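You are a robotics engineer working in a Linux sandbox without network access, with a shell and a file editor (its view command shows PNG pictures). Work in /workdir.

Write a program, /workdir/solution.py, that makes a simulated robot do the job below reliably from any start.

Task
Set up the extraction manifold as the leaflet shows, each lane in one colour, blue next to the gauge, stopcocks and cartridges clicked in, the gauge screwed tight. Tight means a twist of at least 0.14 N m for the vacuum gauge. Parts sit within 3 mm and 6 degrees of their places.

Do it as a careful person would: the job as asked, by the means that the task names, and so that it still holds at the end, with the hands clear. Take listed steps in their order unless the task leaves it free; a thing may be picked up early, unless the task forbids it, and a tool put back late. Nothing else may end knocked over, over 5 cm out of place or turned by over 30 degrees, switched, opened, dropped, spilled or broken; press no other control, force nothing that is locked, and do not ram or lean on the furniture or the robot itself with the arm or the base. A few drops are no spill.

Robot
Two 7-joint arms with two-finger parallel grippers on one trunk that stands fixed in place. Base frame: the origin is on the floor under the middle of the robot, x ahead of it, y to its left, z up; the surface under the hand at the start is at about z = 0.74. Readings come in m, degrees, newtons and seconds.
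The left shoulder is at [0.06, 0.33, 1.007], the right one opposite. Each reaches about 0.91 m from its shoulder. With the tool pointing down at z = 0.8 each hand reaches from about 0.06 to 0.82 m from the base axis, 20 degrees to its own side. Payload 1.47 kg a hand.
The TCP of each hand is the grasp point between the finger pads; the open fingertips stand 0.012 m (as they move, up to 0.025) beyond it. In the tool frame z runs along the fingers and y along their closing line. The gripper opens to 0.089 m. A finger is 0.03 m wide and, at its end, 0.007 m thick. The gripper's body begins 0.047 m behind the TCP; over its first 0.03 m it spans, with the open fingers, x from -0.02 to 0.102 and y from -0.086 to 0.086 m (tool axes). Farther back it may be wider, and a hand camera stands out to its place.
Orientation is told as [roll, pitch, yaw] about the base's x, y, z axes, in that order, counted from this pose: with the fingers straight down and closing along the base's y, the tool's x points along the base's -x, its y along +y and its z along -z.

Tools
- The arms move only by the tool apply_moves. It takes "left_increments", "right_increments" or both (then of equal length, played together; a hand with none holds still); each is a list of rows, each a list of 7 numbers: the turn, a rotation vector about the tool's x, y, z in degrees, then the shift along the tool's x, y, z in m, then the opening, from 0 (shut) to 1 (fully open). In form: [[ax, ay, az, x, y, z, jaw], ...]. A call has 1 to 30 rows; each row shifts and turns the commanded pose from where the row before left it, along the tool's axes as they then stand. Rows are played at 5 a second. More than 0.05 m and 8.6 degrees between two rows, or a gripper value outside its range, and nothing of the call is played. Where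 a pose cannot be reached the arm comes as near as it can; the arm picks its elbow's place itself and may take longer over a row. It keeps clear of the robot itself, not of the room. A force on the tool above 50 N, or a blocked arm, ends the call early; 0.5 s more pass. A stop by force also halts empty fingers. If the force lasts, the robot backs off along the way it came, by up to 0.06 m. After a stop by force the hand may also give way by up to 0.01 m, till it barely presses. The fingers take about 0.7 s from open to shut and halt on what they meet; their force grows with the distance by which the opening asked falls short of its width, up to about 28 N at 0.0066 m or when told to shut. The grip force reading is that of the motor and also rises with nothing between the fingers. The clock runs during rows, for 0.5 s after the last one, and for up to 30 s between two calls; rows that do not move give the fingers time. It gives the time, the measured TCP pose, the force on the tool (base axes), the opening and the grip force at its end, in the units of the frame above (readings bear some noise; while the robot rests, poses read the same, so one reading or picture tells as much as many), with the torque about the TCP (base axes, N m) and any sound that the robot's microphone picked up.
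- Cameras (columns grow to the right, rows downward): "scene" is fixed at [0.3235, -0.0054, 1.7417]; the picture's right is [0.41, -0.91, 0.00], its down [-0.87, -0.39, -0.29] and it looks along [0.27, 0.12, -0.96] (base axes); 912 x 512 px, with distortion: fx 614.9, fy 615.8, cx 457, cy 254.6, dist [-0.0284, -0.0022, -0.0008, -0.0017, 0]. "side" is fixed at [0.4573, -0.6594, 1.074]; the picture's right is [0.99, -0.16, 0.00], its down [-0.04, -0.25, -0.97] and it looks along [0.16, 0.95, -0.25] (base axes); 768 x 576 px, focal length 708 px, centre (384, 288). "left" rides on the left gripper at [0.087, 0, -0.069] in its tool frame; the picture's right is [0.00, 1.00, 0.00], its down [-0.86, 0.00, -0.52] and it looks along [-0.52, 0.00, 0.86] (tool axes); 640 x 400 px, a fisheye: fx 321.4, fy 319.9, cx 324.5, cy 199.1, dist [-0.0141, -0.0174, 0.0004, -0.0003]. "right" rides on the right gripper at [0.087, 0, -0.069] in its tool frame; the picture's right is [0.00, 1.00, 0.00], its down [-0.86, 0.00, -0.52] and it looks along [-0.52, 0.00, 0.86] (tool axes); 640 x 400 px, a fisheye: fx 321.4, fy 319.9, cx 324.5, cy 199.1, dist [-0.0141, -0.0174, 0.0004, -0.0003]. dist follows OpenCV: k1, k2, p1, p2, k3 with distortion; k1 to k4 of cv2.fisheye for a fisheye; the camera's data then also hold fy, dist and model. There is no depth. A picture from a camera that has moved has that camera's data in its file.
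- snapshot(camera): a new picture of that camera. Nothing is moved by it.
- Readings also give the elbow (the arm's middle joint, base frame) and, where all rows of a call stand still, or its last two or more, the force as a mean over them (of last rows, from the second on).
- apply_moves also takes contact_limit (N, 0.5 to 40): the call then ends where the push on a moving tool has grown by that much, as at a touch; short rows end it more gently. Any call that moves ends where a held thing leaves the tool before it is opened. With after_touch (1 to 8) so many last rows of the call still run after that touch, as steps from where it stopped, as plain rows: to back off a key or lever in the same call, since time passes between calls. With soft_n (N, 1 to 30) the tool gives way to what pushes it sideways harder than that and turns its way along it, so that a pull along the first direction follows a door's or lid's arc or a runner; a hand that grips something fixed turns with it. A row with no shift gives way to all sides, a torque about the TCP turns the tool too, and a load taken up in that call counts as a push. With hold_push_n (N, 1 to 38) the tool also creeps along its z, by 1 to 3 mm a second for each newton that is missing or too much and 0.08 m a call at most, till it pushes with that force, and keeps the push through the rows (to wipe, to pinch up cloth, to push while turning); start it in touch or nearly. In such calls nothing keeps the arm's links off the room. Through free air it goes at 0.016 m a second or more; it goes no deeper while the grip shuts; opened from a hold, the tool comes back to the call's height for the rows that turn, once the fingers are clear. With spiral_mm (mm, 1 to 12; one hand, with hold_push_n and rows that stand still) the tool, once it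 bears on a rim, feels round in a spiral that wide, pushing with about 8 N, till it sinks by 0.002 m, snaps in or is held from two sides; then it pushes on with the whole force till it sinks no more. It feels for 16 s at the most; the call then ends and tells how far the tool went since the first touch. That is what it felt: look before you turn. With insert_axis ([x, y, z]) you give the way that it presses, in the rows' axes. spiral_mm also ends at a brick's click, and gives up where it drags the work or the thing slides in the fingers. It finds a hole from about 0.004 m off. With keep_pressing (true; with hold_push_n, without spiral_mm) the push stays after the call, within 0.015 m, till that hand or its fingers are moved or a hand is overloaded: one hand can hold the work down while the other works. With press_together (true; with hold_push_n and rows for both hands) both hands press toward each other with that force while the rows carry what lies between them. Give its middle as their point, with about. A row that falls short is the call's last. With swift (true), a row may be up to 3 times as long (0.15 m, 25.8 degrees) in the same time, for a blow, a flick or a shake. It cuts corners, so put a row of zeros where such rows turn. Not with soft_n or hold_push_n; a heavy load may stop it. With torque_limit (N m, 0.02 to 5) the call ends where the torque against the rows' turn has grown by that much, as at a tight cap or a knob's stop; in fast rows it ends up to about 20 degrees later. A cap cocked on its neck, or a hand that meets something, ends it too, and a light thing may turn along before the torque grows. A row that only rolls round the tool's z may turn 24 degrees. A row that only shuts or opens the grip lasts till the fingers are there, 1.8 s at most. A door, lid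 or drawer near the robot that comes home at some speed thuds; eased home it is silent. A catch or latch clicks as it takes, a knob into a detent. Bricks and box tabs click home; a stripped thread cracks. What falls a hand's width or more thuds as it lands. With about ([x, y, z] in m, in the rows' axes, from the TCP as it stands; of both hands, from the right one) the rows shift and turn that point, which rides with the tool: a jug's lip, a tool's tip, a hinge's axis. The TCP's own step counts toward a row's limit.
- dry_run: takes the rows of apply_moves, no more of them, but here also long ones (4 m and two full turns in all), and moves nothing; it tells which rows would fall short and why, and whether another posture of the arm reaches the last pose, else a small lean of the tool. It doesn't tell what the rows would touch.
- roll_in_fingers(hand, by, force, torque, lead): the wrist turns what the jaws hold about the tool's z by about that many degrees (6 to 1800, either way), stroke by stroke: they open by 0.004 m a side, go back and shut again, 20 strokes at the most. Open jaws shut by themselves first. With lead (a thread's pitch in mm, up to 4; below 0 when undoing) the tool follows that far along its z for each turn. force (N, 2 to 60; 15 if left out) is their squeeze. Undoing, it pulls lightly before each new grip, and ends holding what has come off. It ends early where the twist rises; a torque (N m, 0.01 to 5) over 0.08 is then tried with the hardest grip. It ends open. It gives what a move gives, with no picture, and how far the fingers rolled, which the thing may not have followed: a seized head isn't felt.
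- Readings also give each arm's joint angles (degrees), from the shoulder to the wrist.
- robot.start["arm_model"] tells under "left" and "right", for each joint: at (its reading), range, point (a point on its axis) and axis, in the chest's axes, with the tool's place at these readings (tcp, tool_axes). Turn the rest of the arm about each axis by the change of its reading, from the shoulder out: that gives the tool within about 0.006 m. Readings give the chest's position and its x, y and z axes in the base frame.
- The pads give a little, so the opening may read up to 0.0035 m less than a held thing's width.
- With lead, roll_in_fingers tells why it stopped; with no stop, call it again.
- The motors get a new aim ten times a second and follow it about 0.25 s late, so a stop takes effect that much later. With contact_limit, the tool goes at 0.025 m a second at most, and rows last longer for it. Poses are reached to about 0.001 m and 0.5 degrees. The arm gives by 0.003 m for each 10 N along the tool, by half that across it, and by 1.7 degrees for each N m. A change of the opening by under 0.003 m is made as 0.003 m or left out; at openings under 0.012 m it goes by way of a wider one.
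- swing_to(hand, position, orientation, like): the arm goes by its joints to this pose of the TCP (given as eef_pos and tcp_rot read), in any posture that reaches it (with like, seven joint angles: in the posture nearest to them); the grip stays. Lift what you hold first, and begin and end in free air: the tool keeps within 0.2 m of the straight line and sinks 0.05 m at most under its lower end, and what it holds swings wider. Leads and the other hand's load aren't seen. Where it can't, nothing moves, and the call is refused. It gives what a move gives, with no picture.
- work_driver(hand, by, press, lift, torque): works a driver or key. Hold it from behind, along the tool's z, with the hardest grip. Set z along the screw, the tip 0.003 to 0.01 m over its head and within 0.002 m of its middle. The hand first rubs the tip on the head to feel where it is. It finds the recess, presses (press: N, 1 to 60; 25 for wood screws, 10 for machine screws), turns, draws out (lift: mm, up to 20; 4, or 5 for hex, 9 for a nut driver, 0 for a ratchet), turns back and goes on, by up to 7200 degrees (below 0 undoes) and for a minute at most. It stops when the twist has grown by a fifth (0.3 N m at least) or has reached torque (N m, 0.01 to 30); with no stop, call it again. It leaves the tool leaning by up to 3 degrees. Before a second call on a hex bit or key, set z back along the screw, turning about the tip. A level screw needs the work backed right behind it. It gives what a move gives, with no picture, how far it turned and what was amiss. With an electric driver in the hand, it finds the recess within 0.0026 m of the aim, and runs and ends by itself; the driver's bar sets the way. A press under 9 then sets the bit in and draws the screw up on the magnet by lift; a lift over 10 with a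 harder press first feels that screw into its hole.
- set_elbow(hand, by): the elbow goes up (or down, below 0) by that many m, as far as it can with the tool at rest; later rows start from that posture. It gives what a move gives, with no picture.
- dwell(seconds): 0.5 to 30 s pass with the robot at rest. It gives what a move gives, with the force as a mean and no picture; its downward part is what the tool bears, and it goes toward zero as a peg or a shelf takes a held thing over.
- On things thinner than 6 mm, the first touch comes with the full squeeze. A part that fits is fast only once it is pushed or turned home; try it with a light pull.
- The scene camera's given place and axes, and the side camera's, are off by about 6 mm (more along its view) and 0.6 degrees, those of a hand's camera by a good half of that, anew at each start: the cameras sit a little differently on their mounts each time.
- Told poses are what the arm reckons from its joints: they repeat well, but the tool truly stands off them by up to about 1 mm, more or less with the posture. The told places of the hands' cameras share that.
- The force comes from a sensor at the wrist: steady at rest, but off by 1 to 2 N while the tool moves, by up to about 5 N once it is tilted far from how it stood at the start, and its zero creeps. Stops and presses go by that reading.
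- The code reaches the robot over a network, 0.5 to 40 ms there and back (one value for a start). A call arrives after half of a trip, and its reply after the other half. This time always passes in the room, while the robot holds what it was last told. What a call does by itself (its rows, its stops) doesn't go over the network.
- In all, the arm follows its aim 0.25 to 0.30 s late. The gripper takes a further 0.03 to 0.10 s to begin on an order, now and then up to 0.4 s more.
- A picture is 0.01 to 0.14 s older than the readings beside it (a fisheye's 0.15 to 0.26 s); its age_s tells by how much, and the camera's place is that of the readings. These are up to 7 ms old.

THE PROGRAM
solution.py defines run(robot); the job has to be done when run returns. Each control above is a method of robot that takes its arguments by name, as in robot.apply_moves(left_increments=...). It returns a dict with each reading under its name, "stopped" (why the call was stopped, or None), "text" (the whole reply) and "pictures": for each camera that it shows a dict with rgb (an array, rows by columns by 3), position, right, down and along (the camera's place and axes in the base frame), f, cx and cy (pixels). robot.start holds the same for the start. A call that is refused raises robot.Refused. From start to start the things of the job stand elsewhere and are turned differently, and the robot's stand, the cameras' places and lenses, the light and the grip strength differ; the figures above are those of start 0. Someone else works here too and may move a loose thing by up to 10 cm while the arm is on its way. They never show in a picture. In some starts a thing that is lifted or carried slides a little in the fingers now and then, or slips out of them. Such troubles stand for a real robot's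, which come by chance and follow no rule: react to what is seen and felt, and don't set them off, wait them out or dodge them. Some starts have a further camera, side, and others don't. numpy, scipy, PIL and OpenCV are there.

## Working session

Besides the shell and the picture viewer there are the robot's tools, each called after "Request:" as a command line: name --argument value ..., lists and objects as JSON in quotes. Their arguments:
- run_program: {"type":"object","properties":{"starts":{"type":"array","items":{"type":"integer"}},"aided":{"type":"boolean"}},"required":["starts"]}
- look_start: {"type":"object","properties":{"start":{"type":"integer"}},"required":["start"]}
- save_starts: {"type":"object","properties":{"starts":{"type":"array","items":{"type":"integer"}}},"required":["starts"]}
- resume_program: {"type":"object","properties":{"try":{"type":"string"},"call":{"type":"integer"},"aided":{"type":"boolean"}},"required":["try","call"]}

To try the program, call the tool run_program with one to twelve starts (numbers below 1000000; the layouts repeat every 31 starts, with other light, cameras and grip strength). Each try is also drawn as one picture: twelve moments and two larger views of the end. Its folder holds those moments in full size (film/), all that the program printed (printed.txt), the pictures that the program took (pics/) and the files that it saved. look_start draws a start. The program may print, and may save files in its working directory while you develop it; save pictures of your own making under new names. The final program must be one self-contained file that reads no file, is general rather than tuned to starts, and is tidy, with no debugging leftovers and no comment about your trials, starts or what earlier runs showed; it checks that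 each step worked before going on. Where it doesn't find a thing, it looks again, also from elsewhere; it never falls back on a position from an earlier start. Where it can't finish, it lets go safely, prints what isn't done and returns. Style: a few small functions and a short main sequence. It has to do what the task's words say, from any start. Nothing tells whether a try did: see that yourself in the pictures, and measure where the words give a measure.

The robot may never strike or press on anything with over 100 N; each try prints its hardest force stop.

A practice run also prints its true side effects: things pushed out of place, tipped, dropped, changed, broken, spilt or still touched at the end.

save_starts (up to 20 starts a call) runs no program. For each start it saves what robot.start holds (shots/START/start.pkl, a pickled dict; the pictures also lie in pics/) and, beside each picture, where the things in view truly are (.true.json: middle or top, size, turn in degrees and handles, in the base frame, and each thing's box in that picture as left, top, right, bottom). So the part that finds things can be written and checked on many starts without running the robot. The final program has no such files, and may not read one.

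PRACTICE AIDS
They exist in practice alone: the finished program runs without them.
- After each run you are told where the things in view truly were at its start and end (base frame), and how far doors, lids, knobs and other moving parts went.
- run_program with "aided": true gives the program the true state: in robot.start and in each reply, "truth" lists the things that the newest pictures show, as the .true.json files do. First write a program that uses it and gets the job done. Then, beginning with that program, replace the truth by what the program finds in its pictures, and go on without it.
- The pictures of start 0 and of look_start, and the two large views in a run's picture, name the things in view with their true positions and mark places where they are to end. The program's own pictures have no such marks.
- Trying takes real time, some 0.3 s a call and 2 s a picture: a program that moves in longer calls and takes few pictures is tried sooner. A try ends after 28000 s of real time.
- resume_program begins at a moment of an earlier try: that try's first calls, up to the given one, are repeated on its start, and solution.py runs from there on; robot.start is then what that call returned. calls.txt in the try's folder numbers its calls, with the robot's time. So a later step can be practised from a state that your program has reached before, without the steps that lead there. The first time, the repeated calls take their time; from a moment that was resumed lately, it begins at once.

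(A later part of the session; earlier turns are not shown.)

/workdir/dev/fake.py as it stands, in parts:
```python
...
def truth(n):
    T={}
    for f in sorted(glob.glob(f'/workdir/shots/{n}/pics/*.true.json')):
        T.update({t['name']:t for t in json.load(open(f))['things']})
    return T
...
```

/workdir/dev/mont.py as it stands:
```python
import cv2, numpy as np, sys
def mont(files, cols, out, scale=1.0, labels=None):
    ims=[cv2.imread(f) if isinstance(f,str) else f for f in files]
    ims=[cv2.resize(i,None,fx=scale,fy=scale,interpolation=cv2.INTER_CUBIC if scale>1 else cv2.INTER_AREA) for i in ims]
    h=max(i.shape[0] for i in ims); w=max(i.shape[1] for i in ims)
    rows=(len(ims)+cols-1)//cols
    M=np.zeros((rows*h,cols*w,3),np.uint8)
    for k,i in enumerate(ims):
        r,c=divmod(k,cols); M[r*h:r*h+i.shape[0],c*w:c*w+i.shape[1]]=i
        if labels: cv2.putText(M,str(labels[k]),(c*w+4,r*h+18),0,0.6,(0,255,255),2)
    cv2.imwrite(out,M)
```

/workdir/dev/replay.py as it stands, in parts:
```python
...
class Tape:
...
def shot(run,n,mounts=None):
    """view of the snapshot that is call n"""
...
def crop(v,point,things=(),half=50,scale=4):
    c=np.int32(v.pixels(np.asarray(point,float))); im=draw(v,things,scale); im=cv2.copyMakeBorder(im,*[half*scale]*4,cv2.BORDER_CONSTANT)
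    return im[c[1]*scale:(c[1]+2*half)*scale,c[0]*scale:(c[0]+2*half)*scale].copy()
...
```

Request:
run_program --starts '[0,1,2,3,4,5,6,7]' --aided true

```text
start 0: the program ran to its end; ended at 97 s after 54 calls; force stops 0; side effects: none; picture: runs/032_start0/film.png
truly, at the start (base frame, m): manifold tank middle [0.683, 0.221, 0.795], turned -73.0 degrees; tube rack middle [0.44, 0.191, 0.778], turned 114.0 degrees; manifold lid middle [0.688, 0.467, 0.768], turned 28.0 degrees; red collection tube middle [0.685, -0.082, 0.78], turned 90.0 degrees; yellow collection tube middle [0.593, -0.083, 0.78], turned 90.0 degrees; green collection tube middle [0.731, -0.082, 0.78], turned 90.0 degrees; blue collection tube middle [0.639, -0.083, 0.78], turned 90.0 degrees; red stopcock middle [0.635, -0.003, 0.77], turned -90.0 degrees; red cartridge middle [0.639, -0.043, 0.781], turned 90.0 degrees; yellow stopcock middle [0.727, -0.002, 0.77], turned -90.0 degrees; yellow cartridge middle [0.581, -0.154, 0.748], turned 67.0 degrees; green stopcock middle [0.676, 0.032, 0.745], turned 114.0 degrees; green cartridge middle [0.593, -0.043, 0.781], turned 90.0 degrees; blue stopcock middle [0.553, 0.049, 0.745], turned 129.0 degrees; blue cartridge middle [0.64, -0.158, 0.748], turned -104.0 degrees; vacuum gauge middle [0.543, -0.044, 0.78], turned -90.0 degrees
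truly, at the end (base frame, m): manifold tank middle [0.683, 0.221, 0.795], turned -73.0 degrees; tube rack middle [0.44, 0.191, 0.778], turned 114.0 degrees; manifold lid middle [0.688, 0.467, 0.768], turned 28.0 degrees; red collection tube middle [0.685, -0.082, 0.78], turned 90.0 degrees; yellow collection tube middle [0.593, -0.083, 0.78], turned 90.0 degrees; green collection tube middle [0.731, -0.082, 0.78], turned 90.0 degrees; blue collection tube middle [0.639, -0.083, 0.78], turned 90.0 degrees; red stopcock middle [0.635, -0.003, 0.77], turned -90.0 degrees; red cartridge middle [0.639, -0.043, 0.781], turned 90.0 degrees; yellow stopcock middle [0.727, -0.002, 0.77], turned -90.0 degrees; yellow cartridge middle [0.581, -0.154, 0.748], turned 67.0 degrees; green stopcock middle [0.676, 0.032, 0.745], turned 114.0 degrees; green cartridge middle [0.593, -0.043, 0.781], turned 90.0 degrees; blue stopcock middle [0.553, 0.049, 0.745], turned 129.0 degrees; blue cartridge middle [0.64, -0.158, 0.748], turned -104.0 degrees; vacuum gauge middle [0.543, -0.044, 0.78], turned -90.0 degrees
CRASH Trouble('the gauge could not be picked up')

start 1: the program ran to its end; ended at 96 s after 54 calls; force stops 0; side effects: none; picture: runs/032_start1/film.png
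truly, at the start (base frame, m): manifold tank middle [0.703, 0.178, 0.795], turned -75.0 degrees; tube rack middle [0.468, 0.127, 0.778], turned 15.0 degrees; manifold lid middle [0.481, 0.324, 0.768], turned -179.0 degrees; red collection tube middle [0.705, -0.074, 0.78], turned 92.0 degrees; yellow collection tube middle [0.613, -0.077, 0.78], turned 92.0 degrees; green collection tube middle [0.751, -0.072, 0.78], turned 92.0 degrees; blue collection tube middle [0.659, -0.075, 0.78], turned 92.0 degrees; red stopcock middle [0.653, 0.005, 0.77], turned -88.0 degrees; red cartridge middle [0.658, -0.035, 0.781], turned 92.0 degrees; yellow stopcock middle [0.745, 0.007, 0.77], turned -88.0 degrees; yellow cartridge middle [0.704, -0.034, 0.781], turned 92.0 degrees; green stopcock middle [0.699, 0.006, 0.77], turned -88.0 degrees; green cartridge middle [0.56, -0.139, 0.748], turned 143.0 degrees; blue stopcock middle [0.593, 0.033, 0.746], turned -122.0 degrees; blue cartridge middle [0.718, -0.128, 0.748], turned -2.0 degrees; vacuum gauge middle [0.562, -0.038, 0.78], turned -88.0 degrees
truly, at the end (base frame, m): manifold tank middle [0.703, 0.178, 0.795], turned -75.0 degrees; tube rack middle [0.468, 0.127, 0.778], turned 15.0 degrees; manifold lid middle [0.481, 0.324, 0.768], turned -179.0 degrees; red collection tube middle [0.705, -0.074, 0.78], turned 92.0 degrees; yellow collection tube middle [0.613, -0.077, 0.78], turned 92.0 degrees; green collection tube middle [0.751, -0.072, 0.78], turned 92.0 degrees; blue collection tube middle [0.659, -0.075, 0.78], turned 92.0 degrees; red stopcock middle [0.653, 0.005, 0.77], turned -88.0 degrees; red cartridge middle [0.658, -0.035, 0.781], turned 92.0 degrees; yellow stopcock middle [0.745, 0.007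, 0.77], turned -88.0 degrees; yellow cartridge middle [0.704, -0.034, 0.781], turned 92.0 degrees; green stopcock middle [0.699, 0.006, 0.77], turned -88.0 degrees; green cartridge middle [0.56, -0.139, 0.748], turned 143.0 degrees; blue stopcock middle [0.593, 0.033, 0.746], turned -122.0 degrees; blue cartridge middle [0.718, -0.128, 0.748], turned -2.0 degrees; vacuum gauge middle [0.562, -0.038, 0.78], turned -88.0 degrees
CRASH Trouble('the gauge could not be picked up')

start 2: the program ran to its end; ended at 98 s after 58 calls; force stops 0; side effects: none; picture: runs/032_start2/film.png
truly, at the start (base frame, m): manifold tank middle [0.653, 0.203, 0.795], turned -81.0 degrees; tube rack middle [0.415, 0.213, 0.778], turned 41.0 degrees; manifold lid middle [0.628, 0.454, 0.768], turned -2.0 degrees; red collection tube middle [0.688, -0.085, 0.78], turned 90.0 degrees; yellow collection tube middle [0.596, -0.085, 0.78], turned 90.0 degrees; green collection tube middle [0.734, -0.085, 0.78], turned 90.0 degrees; blue collection tube middle [0.642, -0.085, 0.78], turned 90.0 degrees; red stopcock middle [0.638, -0.005, 0.77], turned -90.0 degrees; red cartridge middle [0.642, -0.045, 0.781], turned 90.0 degrees; yellow stopcock middle [0.725, 0.031, 0.745], turned 129.0 degrees; yellow cartridge middle [0.607, -0.164, 0.748], turned -158.0 degrees; green stopcock middle [0.677, 0.029, 0.745], turned 81.0 degrees; green cartridge middle [0.596, -0.045, 0.781], turned 90.0 degrees; blue stopcock middle [0.597, 0.045, 0.745], turned -141.0 degrees; blue cartridge middle [0.734, -0.045, 0.781], turned 90.0 degrees; vacuum gauge middle [0.546, -0.045, 0.78], turned -90.0 degrees
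truly, at the end (base frame, m): manifold tank middle [0.653, 0.203, 0.795], turned -81.0 degrees; tube rack middle [0.415, 0.213, 0.778], turned 41.0 degrees; manifold lid middle [0.628, 0.454, 0.768], turned -2.0 degrees; red collection tube middle [0.688, -0.085, 0.78], turned 90.0 degrees; yellow collection tube middle [0.596, -0.085, 0.78], turned 90.0 degrees; green collection tube middle [0.734, -0.085, 0.78], turned 90.0 degrees; blue collection tube middle [0.642, -0.085, 0.78], turned 90.0 degrees; red stopcock middle [0.638, -0.005, 0.77], turned -90.0 degrees; red cartridge middle [0.642, -0.045, 0.781], turned 90.0 degrees; yellow stopcock middle [0.725, 0.031, 0.745], turned 129.0 degrees; yellow cartridge middle [0.607, -0.164, 0.748], turned -158.0 degrees; green stopcock middle [0.677, 0.029, 0.745], turned 81.0 degrees; green cartridge middle [0.596, -0.045, 0.781], turned 90.0 degrees; blue stopcock middle [0.597, 0.045, 0.745], turned -141.0 degrees; blue cartridge middle [0.734, -0.045, 0.781], turned 90.0 degrees; vacuum gauge middle [0.527, -0.016, 0.78], turned -90.0 degrees
[0.527, -0.016, 0.78] -90.0 0

start 3: the program ran to its end; ended at 103 s after 57 calls; force stops 0; side effects: none; picture: runs/032_start3/film.png
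truly, at the start (base frame, m): manifold tank middle [0.739, 0.178, 0.795], turned -108.0 degrees; tube rack middle [0.498, 0.168, 0.778], turned -41.0 degrees; manifold lid middle [0.841, 0.392, 0.768], turned 0.0 degrees; red collection tube middle [0.708, -0.167, 0.78], turned 93.0 degrees; yellow collection tube middle [0.616, -0.172, 0.78], turned 93.0 degrees; green collection tube middle [0.754, -0.165, 0.78], turned 93.0 degrees; blue collection tube middle [0.662, -0.17, 0.78], turned 93.0 degrees; red stopcock middle [0.655, -0.09, 0.77], turned -87.0 degrees; red cartridge middle [0.66, -0.13, 0.781], turned 93.0 degrees; yellow stopcock middle [0.767, -0.049, 0.745], turned 51.0 degrees; yellow cartridge middle [0.706, -0.128, 0.781], turned 93.0 degrees; green stopcock middle [0.706, -0.054, 0.745], turned 107.0 degrees; green cartridge middle [0.614, -0.132, 0.781], turned 93.0 degrees; blue stopcock middle [0.63, 0.004, 0.745], turned -50.0 degrees; blue cartridge middle [0.791, -0.099, 0.748], turned 77.0 degrees; vacuum gauge middle [0.565, -0.134, 0.78], turned -87.0 degrees
truly, at the end (base frame, m): manifold tank middle [0.739, 0.178, 0.795], turned -108.0 degrees; tube rack middle [0.498, 0.168, 0.778], turned -41.0 degrees; manifold lid middle [0.841, 0.392, 0.768], turned 0.0 degrees; red collection tube middle [0.708, -0.167, 0.78], turned 93.0 degrees; yellow collection tube middle [0.616, -0.172, 0.78], turned 93.0 degrees; green collection tube middle [0.754, -0.165, 0.78], turned 93.0 degrees; blue collection tube middle [0.662, -0.17, 0.78], turned 93.0 degrees; red stopcock middle [0.655, -0.09, 0.77], turned -87.0 degrees; red cartridge middle [0.66, -0.13, 0.781], turned 93.0 degrees; yellow stopcock middle [0.767, -0.049, 0.745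], turned 51.0 degrees; yellow cartridge middle [0.706, -0.128, 0.781], turned 93.0 degrees; green stopcock middle [0.706, -0.054, 0.745], turned 107.0 degrees; green cartridge middle [0.614, -0.132, 0.781], turned 93.0 degrees; blue stopcock middle [0.63, 0.004, 0.745], turned -50.0 degrees; blue cartridge middle [0.791, -0.099, 0.748], turned 77.0 degrees; vacuum gauge middle [0.565, -0.134, 0.78], turned -87.0 degrees
CRASH Trouble('the gauge could not be picked up')

start 4: the program ran to its end; ended at 100 s after 57 calls; force stops 0; side effects: none; picture: runs/032_start4/film.png
truly, at the start (base frame, m): manifold tank middle [0.663, 0.127, 0.795], turned -90.0 degrees; tube rack middle [0.431, 0.113, 0.778], turned 145.0 degrees; manifold lid middle [0.585, 0.416, 0.768], turned -31.0 degrees; red collection tube middle [0.688, -0.135, 0.78], turned 90.0 degrees; yellow collection tube middle [0.596, -0.135, 0.78], turned 90.0 degrees; green collection tube middle [0.734, -0.135, 0.78], turned 90.0 degrees; blue collection tube middle [0.642, -0.135, 0.78], turned 90.0 degrees; red stopcock middle [0.645, -0.169, 0.746], turned -39.0 degrees; red cartridge middle [0.642, -0.095, 0.781], turned 90.0 degrees; yellow stopcock middle [0.748, -0.016, 0.745], turned -102.0 degrees; yellow cartridge middle [0.69, -0.184, 0.748], turned -110.0 degrees; green stopcock middle [0.684, -0.055, 0.77], turned -90.0 degrees; green cartridge middle [0.487, -0.201, 0.748], turned -82.0 degrees; blue stopcock middle [0.598, -0.009, 0.745], turned -98.0 degrees; blue cartridge middle [0.734, -0.095, 0.781], turned 90.0 degrees; vacuum gauge middle [0.546, -0.095, 0.78], turned -90.0 degrees
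truly, at the end (base frame, m): manifold tank middle [0.663, 0.127, 0.795], turned -90.0 degrees; tube rack middle [0.431, 0.113, 0.778], turned 145.0 degrees; manifold lid middle [0.585, 0.416, 0.768], turned -31.0 degrees; red collection tube middle [0.688, -0.135, 0.78], turned 90.0 degrees; yellow collection tube middle [0.596, -0.135, 0.78], turned 90.0 degrees; green collection tube middle [0.734, -0.135, 0.78], turned 90.0 degrees; blue collection tube middle [0.642, -0.135, 0.78], turned 90.0 degrees; red stopcock middle [0.645, -0.169, 0.746], turned -39.0 degrees; red cartridge middle [0.642, -0.095, 0.781], turned 90.0 degrees; yellow stopcock middle [0.748, -0.016, 0.745], turned -102.0 degrees; yellow cartridge middle [0.69, -0.184, 0.748], turned -110.0 degrees; green stopcock middle [0.684, -0.055, 0.77], turned -90.0 degrees; green cartridge middle [0.487, -0.201, 0.748], turned -82.0 degrees; blue stopcock middle [0.598, -0.009, 0.745], turned -98.0 degrees; blue cartridge middle [0.734, -0.095, 0.781], turned 90.0 degrees; vacuum gauge middle [0.431, -0.051, 0.758], turned -98.0 degrees
[0.431, -0.051, 0.758] -98.0 180

start 5: the program ran to its end; ended at 99 s after 54 calls; force stops 0; side effects: none; picture: runs/032_start5/film.png
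truly, at the start (base frame, m): manifold tank middle [0.702, 0.178, 0.795], turned -74.0 degrees; tube rack middle [0.504, 0.232, 0.778], turned 131.0 degrees; manifold lid middle [0.516, 0.417, 0.768], turned 8.0 degrees; red collection tube middle [0.68, -0.075, 0.78], turned 93.0 degrees; yellow collection tube middle [0.588, -0.08, 0.78], turned 93.0 degrees; green collection tube middle [0.725, -0.072, 0.78], turned 93.0 degrees; blue collection tube middle [0.634, -0.077, 0.78], turned 93.0 degrees; red stopcock middle [0.625, 0.002, 0.77], turned -87.0 degrees; red cartridge middle [0.631, -0.037, 0.781], turned 93.0 degrees; yellow stopcock middle [0.717, 0.008, 0.77], turned -87.0 degrees; yellow cartridge middle [0.677, -0.035, 0.781], turned 93.0 degrees; green stopcock middle [0.671, 0.005, 0.77], turned -87.0 degrees; green cartridge middle [0.584, -0.141, 0.748], turned -153.0 degrees; blue stopcock middle [0.579, 0.0, 0.77], turned -87.0 degrees; blue cartridge middle [0.806, -0.078, 0.748], turned -23.0 degrees; vacuum gauge middle [0.535, -0.043, 0.78], turned -87.0 degrees
truly, at the end (base frame, m): manifold tank middle [0.702, 0.178, 0.795], turned -74.0 degrees; tube rack middle [0.504, 0.232, 0.778], turned 131.0 degrees; manifold lid middle [0.516, 0.417, 0.768], turned 8.0 degrees; red collection tube middle [0.68, -0.075, 0.78], turned 93.0 degrees; yellow collection tube middle [0.588, -0.08, 0.78], turned 93.0 degrees; green collection tube middle [0.725, -0.072, 0.78], turned 93.0 degrees; blue collection tube middle [0.634, -0.077, 0.78], turned 93.0 degrees; red stopcock middle [0.625, 0.002, 0.77], turned -87.0 degrees; red cartridge middle [0.631, -0.037, 0.781], turned 93.0 degrees; yellow stopcock middle [0.717, 0.008, 0.77],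 turned -87.0 degrees; yellow cartridge middle [0.677, -0.035, 0.781], turned 93.0 degrees; green stopcock middle [0.671, 0.005, 0.77], turned -87.0 degrees; green cartridge middle [0.584, -0.141, 0.748], turned -153.0 degrees; blue stopcock middle [0.579, 0.0, 0.77], turned -87.0 degrees; blue cartridge middle [0.806, -0.078, 0.748], turned -23.0 degrees; vacuum gauge middle [0.535, -0.043, 0.78], turned -87.0 degrees
CRASH Trouble('the gauge could not be picked up')

start 6: the program ran to its end; ended at 101 s after 54 calls; force stops 0; side effects: none; picture: runs/032_start6/film.png
truly, at the start (base frame, m): manifold tank middle [0.663, 0.127, 0.795], turned -90.0 degrees; tube rack middle [0.496, 0.175, 0.778], turned 166.0 degrees; manifold lid middle [0.606, 0.329, 0.768], turned 8.0 degrees; red collection tube middle [0.688, -0.135, 0.78], turned 90.0 degrees; yellow collection tube middle [0.596, -0.135, 0.78], turned 90.0 degrees; green collection tube middle [0.734, -0.135, 0.78], turned 90.0 degrees; blue collection tube middle [0.642, -0.135, 0.78], turned 90.0 degrees; red stopcock middle [0.638, -0.055, 0.77], turned -90.0 degrees; red cartridge middle [0.554, -0.203, 0.748], turned -45.0 degrees; yellow stopcock middle [0.714, -0.017, 0.745], turned -175.0 degrees; yellow cartridge middle [0.688, -0.095, 0.781], turned 90.0 degrees; green stopcock middle [0.684, -0.055, 0.77], turned -90.0 degrees; green cartridge middle [0.596, -0.095, 0.781], turned 90.0 degrees; blue stopcock middle [0.576, -0.006, 0.746], turned 63.0 degrees; blue cartridge middle [0.773, -0.075, 0.748], turned -98.0 degrees; vacuum gauge middle [0.546, -0.095, 0.78], turned -90.0 degrees
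truly, at the end (base frame, m): manifold tank middle [0.663, 0.127, 0.795], turned -90.0 degrees; tube rack middle [0.496, 0.175, 0.778], turned 166.0 degrees; manifold lid middle [0.606, 0.329, 0.768], turned 8.0 degrees; red collection tube middle [0.688, -0.135, 0.78], turned 90.0 degrees; yellow collection tube middle [0.596, -0.135, 0.78], turned 90.0 degrees; green collection tube middle [0.734, -0.135, 0.78], turned 90.0 degrees; blue collection tube middle [0.642, -0.135, 0.78], turned 90.0 degrees; red stopcock middle [0.638, -0.055, 0.77], turned -90.0 degrees; red cartridge middle [0.554, -0.203, 0.748], turned -45.0 degrees; yellow stopcock middle [0.714, -0.017, 0.745], turned -175.0 degrees; yellow cartridge middle [0.688, -0.095, 0.781], turned 90.0 degrees; green stopcock middle [0.684, -0.055, 0.77], turned -90.0 degrees; green cartridge middle [0.596, -0.095, 0.781], turned 90.0 degrees; blue stopcock middle [0.576, -0.006, 0.746], turned 63.0 degrees; blue cartridge middle [0.773, -0.075, 0.748], turned -98.0 degrees; vacuum gauge middle [0.546, -0.095, 0.78], turned -90.0 degrees
CRASH Trouble('the gauge could not be picked up')

start 7: the program ran to its end; ended at 100 s after 59 calls; force stops 0; side effects: none; picture: runs/032_start7/film.png
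truly, at the start (base frame, m): manifold tank middle [0.543, 0.121, 0.795], turned 14.0 degrees; tube rack middle [0.422, -0.028, 0.778], turned 4.0 degrees; manifold lid middle [0.634, 0.295, 0.768], turned 6.0 degrees; red collection tube middle [0.688, -0.185, 0.78], turned 90.0 degrees; yellow collection tube middle [0.596, -0.185, 0.78], turned 90.0 degrees; green collection tube middle [0.734, -0.185, 0.78], turned 90.0 degrees; blue collection tube middle [0.642, -0.185, 0.78], turned 90.0 degrees; red stopcock middle [0.657, -0.066, 0.745], turned 10.0 degrees; red cartridge middle [0.642, -0.145, 0.781], turned 90.0 degrees; yellow stopcock middle [0.769, -0.091, 0.746], turned 167.0 degrees; yellow cartridge middle [0.611, -0.246, 0.748], turned -34.0 degrees; green stopcock middle [0.76, -0.062, 0.745], turned -128.0 degrees; green cartridge middle [0.596, -0.145, 0.781], turned 90.0 degrees; blue stopcock middle [0.592, -0.051, 0.745], turned -59.0 degrees; blue cartridge middle [0.737, -0.246, 0.748], turned 38.0 degrees; vacuum gauge middle [0.546, -0.145, 0.78], turned -90.0 degrees
truly, at the end (base frame, m): manifold tank middle [0.543, 0.121, 0.795], turned 14.0 degrees; tube rack middle [0.42, -0.025, 0.778], turned 3.0 degrees; manifold lid middle [0.634, 0.295, 0.768], turned 6.0 degrees; red collection tube middle [0.688, -0.185, 0.78], turned 90.0 degrees; yellow collection tube middle [0.596, -0.185, 0.78], turned 90.0 degrees; green collection tube middle [0.734, -0.185, 0.78], turned 90.0 degrees; blue collection tube middle [0.642, -0.185, 0.78], turned 90.0 degrees; red stopcock middle [0.657, -0.066, 0.745], turned 10.0 degrees; red cartridge middle [0.642, -0.145, 0.781], turned 90.0 degrees; yellow stopcock middle [0.769, -0.091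, 0.746], turned 167.0 degrees; yellow cartridge middle [0.611, -0.246, 0.748], turned -34.0 degrees; green stopcock middle [0.76, -0.062, 0.745], turned -128.0 degrees; green cartridge middle [0.596, -0.145, 0.781], turned 90.0 degrees; blue stopcock middle [0.592, -0.051, 0.745], turned -59.0 degrees; blue cartridge middle [0.737, -0.246, 0.748], turned 38.0 degrees; vacuum gauge middle [0.403, -0.076, 0.762], turned -135.0 degrees
[0.403, -0.076, 0.762] -135.0 167
```

```bash
cd /workdir/dev && cat > g1.py <<'E'
from replay import *
ims=[];labs=[]
for run in ('032_start4','032_start7','032_start2'):
    t=Tape(run); ns=[i+1 for i,x in enumerate(t.tape) if x[0]=='snapshot'][-4:]
    for n in ns:
        v=shot(run,n); p=v.truth['vacuum gauge']['centre']; ims.append(crop(v,p,(),25 if n==ns[0] else 75,12 if n==ns[0] else 4)[::2,::2]); labs.append(str(n))
mont(ims,4,'/workdir/view/a.png',1,labs)
E
python3 g1.py
```

```text
(no output)
```

View /workdir/view/a.png

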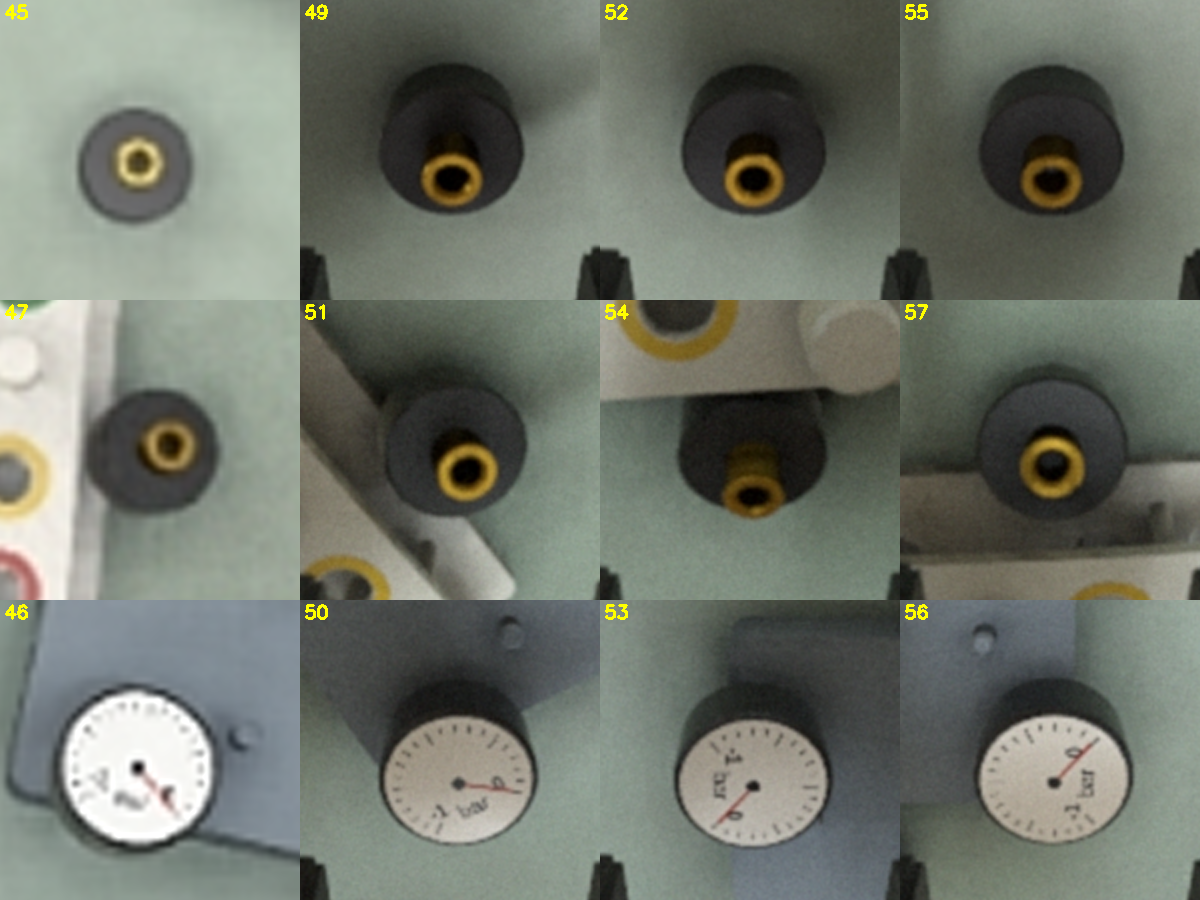

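```bash
cd /workdir; wc -l src/*.py; ls dev; cat dev/build.py
```

```text
  175 src/a_models.py
  177 src/b_vision.py
  137 src/c_find.py
  157 src/d_arm.py
  182 src/e_plan.py
  245 src/f_bench.py
  510 src/g_task.py
 1583 total
a1.py
a10.py
a11.py
a12.py
a2.py
a3.py
a4.py
a5.py
a6.py
a7.py
a8.py
a9.py
base0.py
base1.py
build.py
cal0.py
cal_left0.npy
cal_right0.npy
calhover.pkl
colstat.py
curves.pkl
e1.py
e2.py
e3.py
e4.py
e5.py
e6.py
e7.py
e8.py
ed.py
fake.py
g1.py
geo.py
h1.py
h10.py
h2.py
h3.py
h4.py
h5.py
h6.py
h7.py
h8.py
h9.py
handles.pkl
hard.pkl
i1.py
i2.py
i3.py
i4.py
ik2.py
ik3.py
inspects.pkl
intray.pkl
intray2.pkl
k1.py
kin.py
lg.sh
lying.pkl
m1.py
m2.py
m3.py
meas.py
meas2.py
meas3.py
measures.pkl
mont.py
mounts008.pkl
mounts2.pkl
onlid.pkl
onlid2.pkl
pics.py
replay.py
rt.py
show.py
state012.py
t1.py
t2.py
t3.py
tab.py
tp.py
u1.py
u10.py
u11.py
u12.py
u13.py
u14.py
u15.py
u16.py
u2.py
u3.py
u4.py
u5.py
u6.py
u7.py
u8.py
u9.py
v1.py
v10.py
v11.py
v12.py
v13.py
v2.py
v3.py
v4.py
v5.py
v6.py
v7.py
v8.py
v9.py
vt.py
w1.py
w10.py
w11.py
w12.py
w2.py
w3.py
w4.py
w5.py
w6.py
w7.py
w8.py
w9.py
x_drop.py
x_gauge.py
x_nudge.py
x_tray.py
y1.py
y10.py
y11.py
y12.py
y13.py
y14.py
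y2.py
y3.py
y4.py
y5.py
y6.py
y7.py
y8.py
y9.py
z_log.py
"""build.py [final | exp FILE | resume RUN CALL]"""
import glob,sys,re,pickle,zlib,base64
src=''.join(open(f).read() for f in sorted(glob.glob('/workdir/src/[a-y]_*.py')))
if 'final' in sys.argv: src=''.join(l for l in src.splitlines(True) if not l.rstrip().endswith('#dev'))
else:
    if 'exp' in sys.argv: src+='\n\n'+open(sys.argv[sys.argv.index('exp')+1]).read()
    src+=open('/workdir/dev/z_log.py').read()
    if 'resume' in sys.argv:
        k=sys.argv.index('resume'); f=glob.glob(f'/workdir/runs/{sys.argv[k+1]}*/state_{sys.argv[k+2]}.pkl')[0]
        src+=f"\nDEV['state']={base64.b64encode(zlib.compress(open(f,'rb').read()))!r}\n"
open('/workdir/solution.py','w').write(src); compile(src,'solution.py','exec'); print(len(src.splitlines()),'lines')
```

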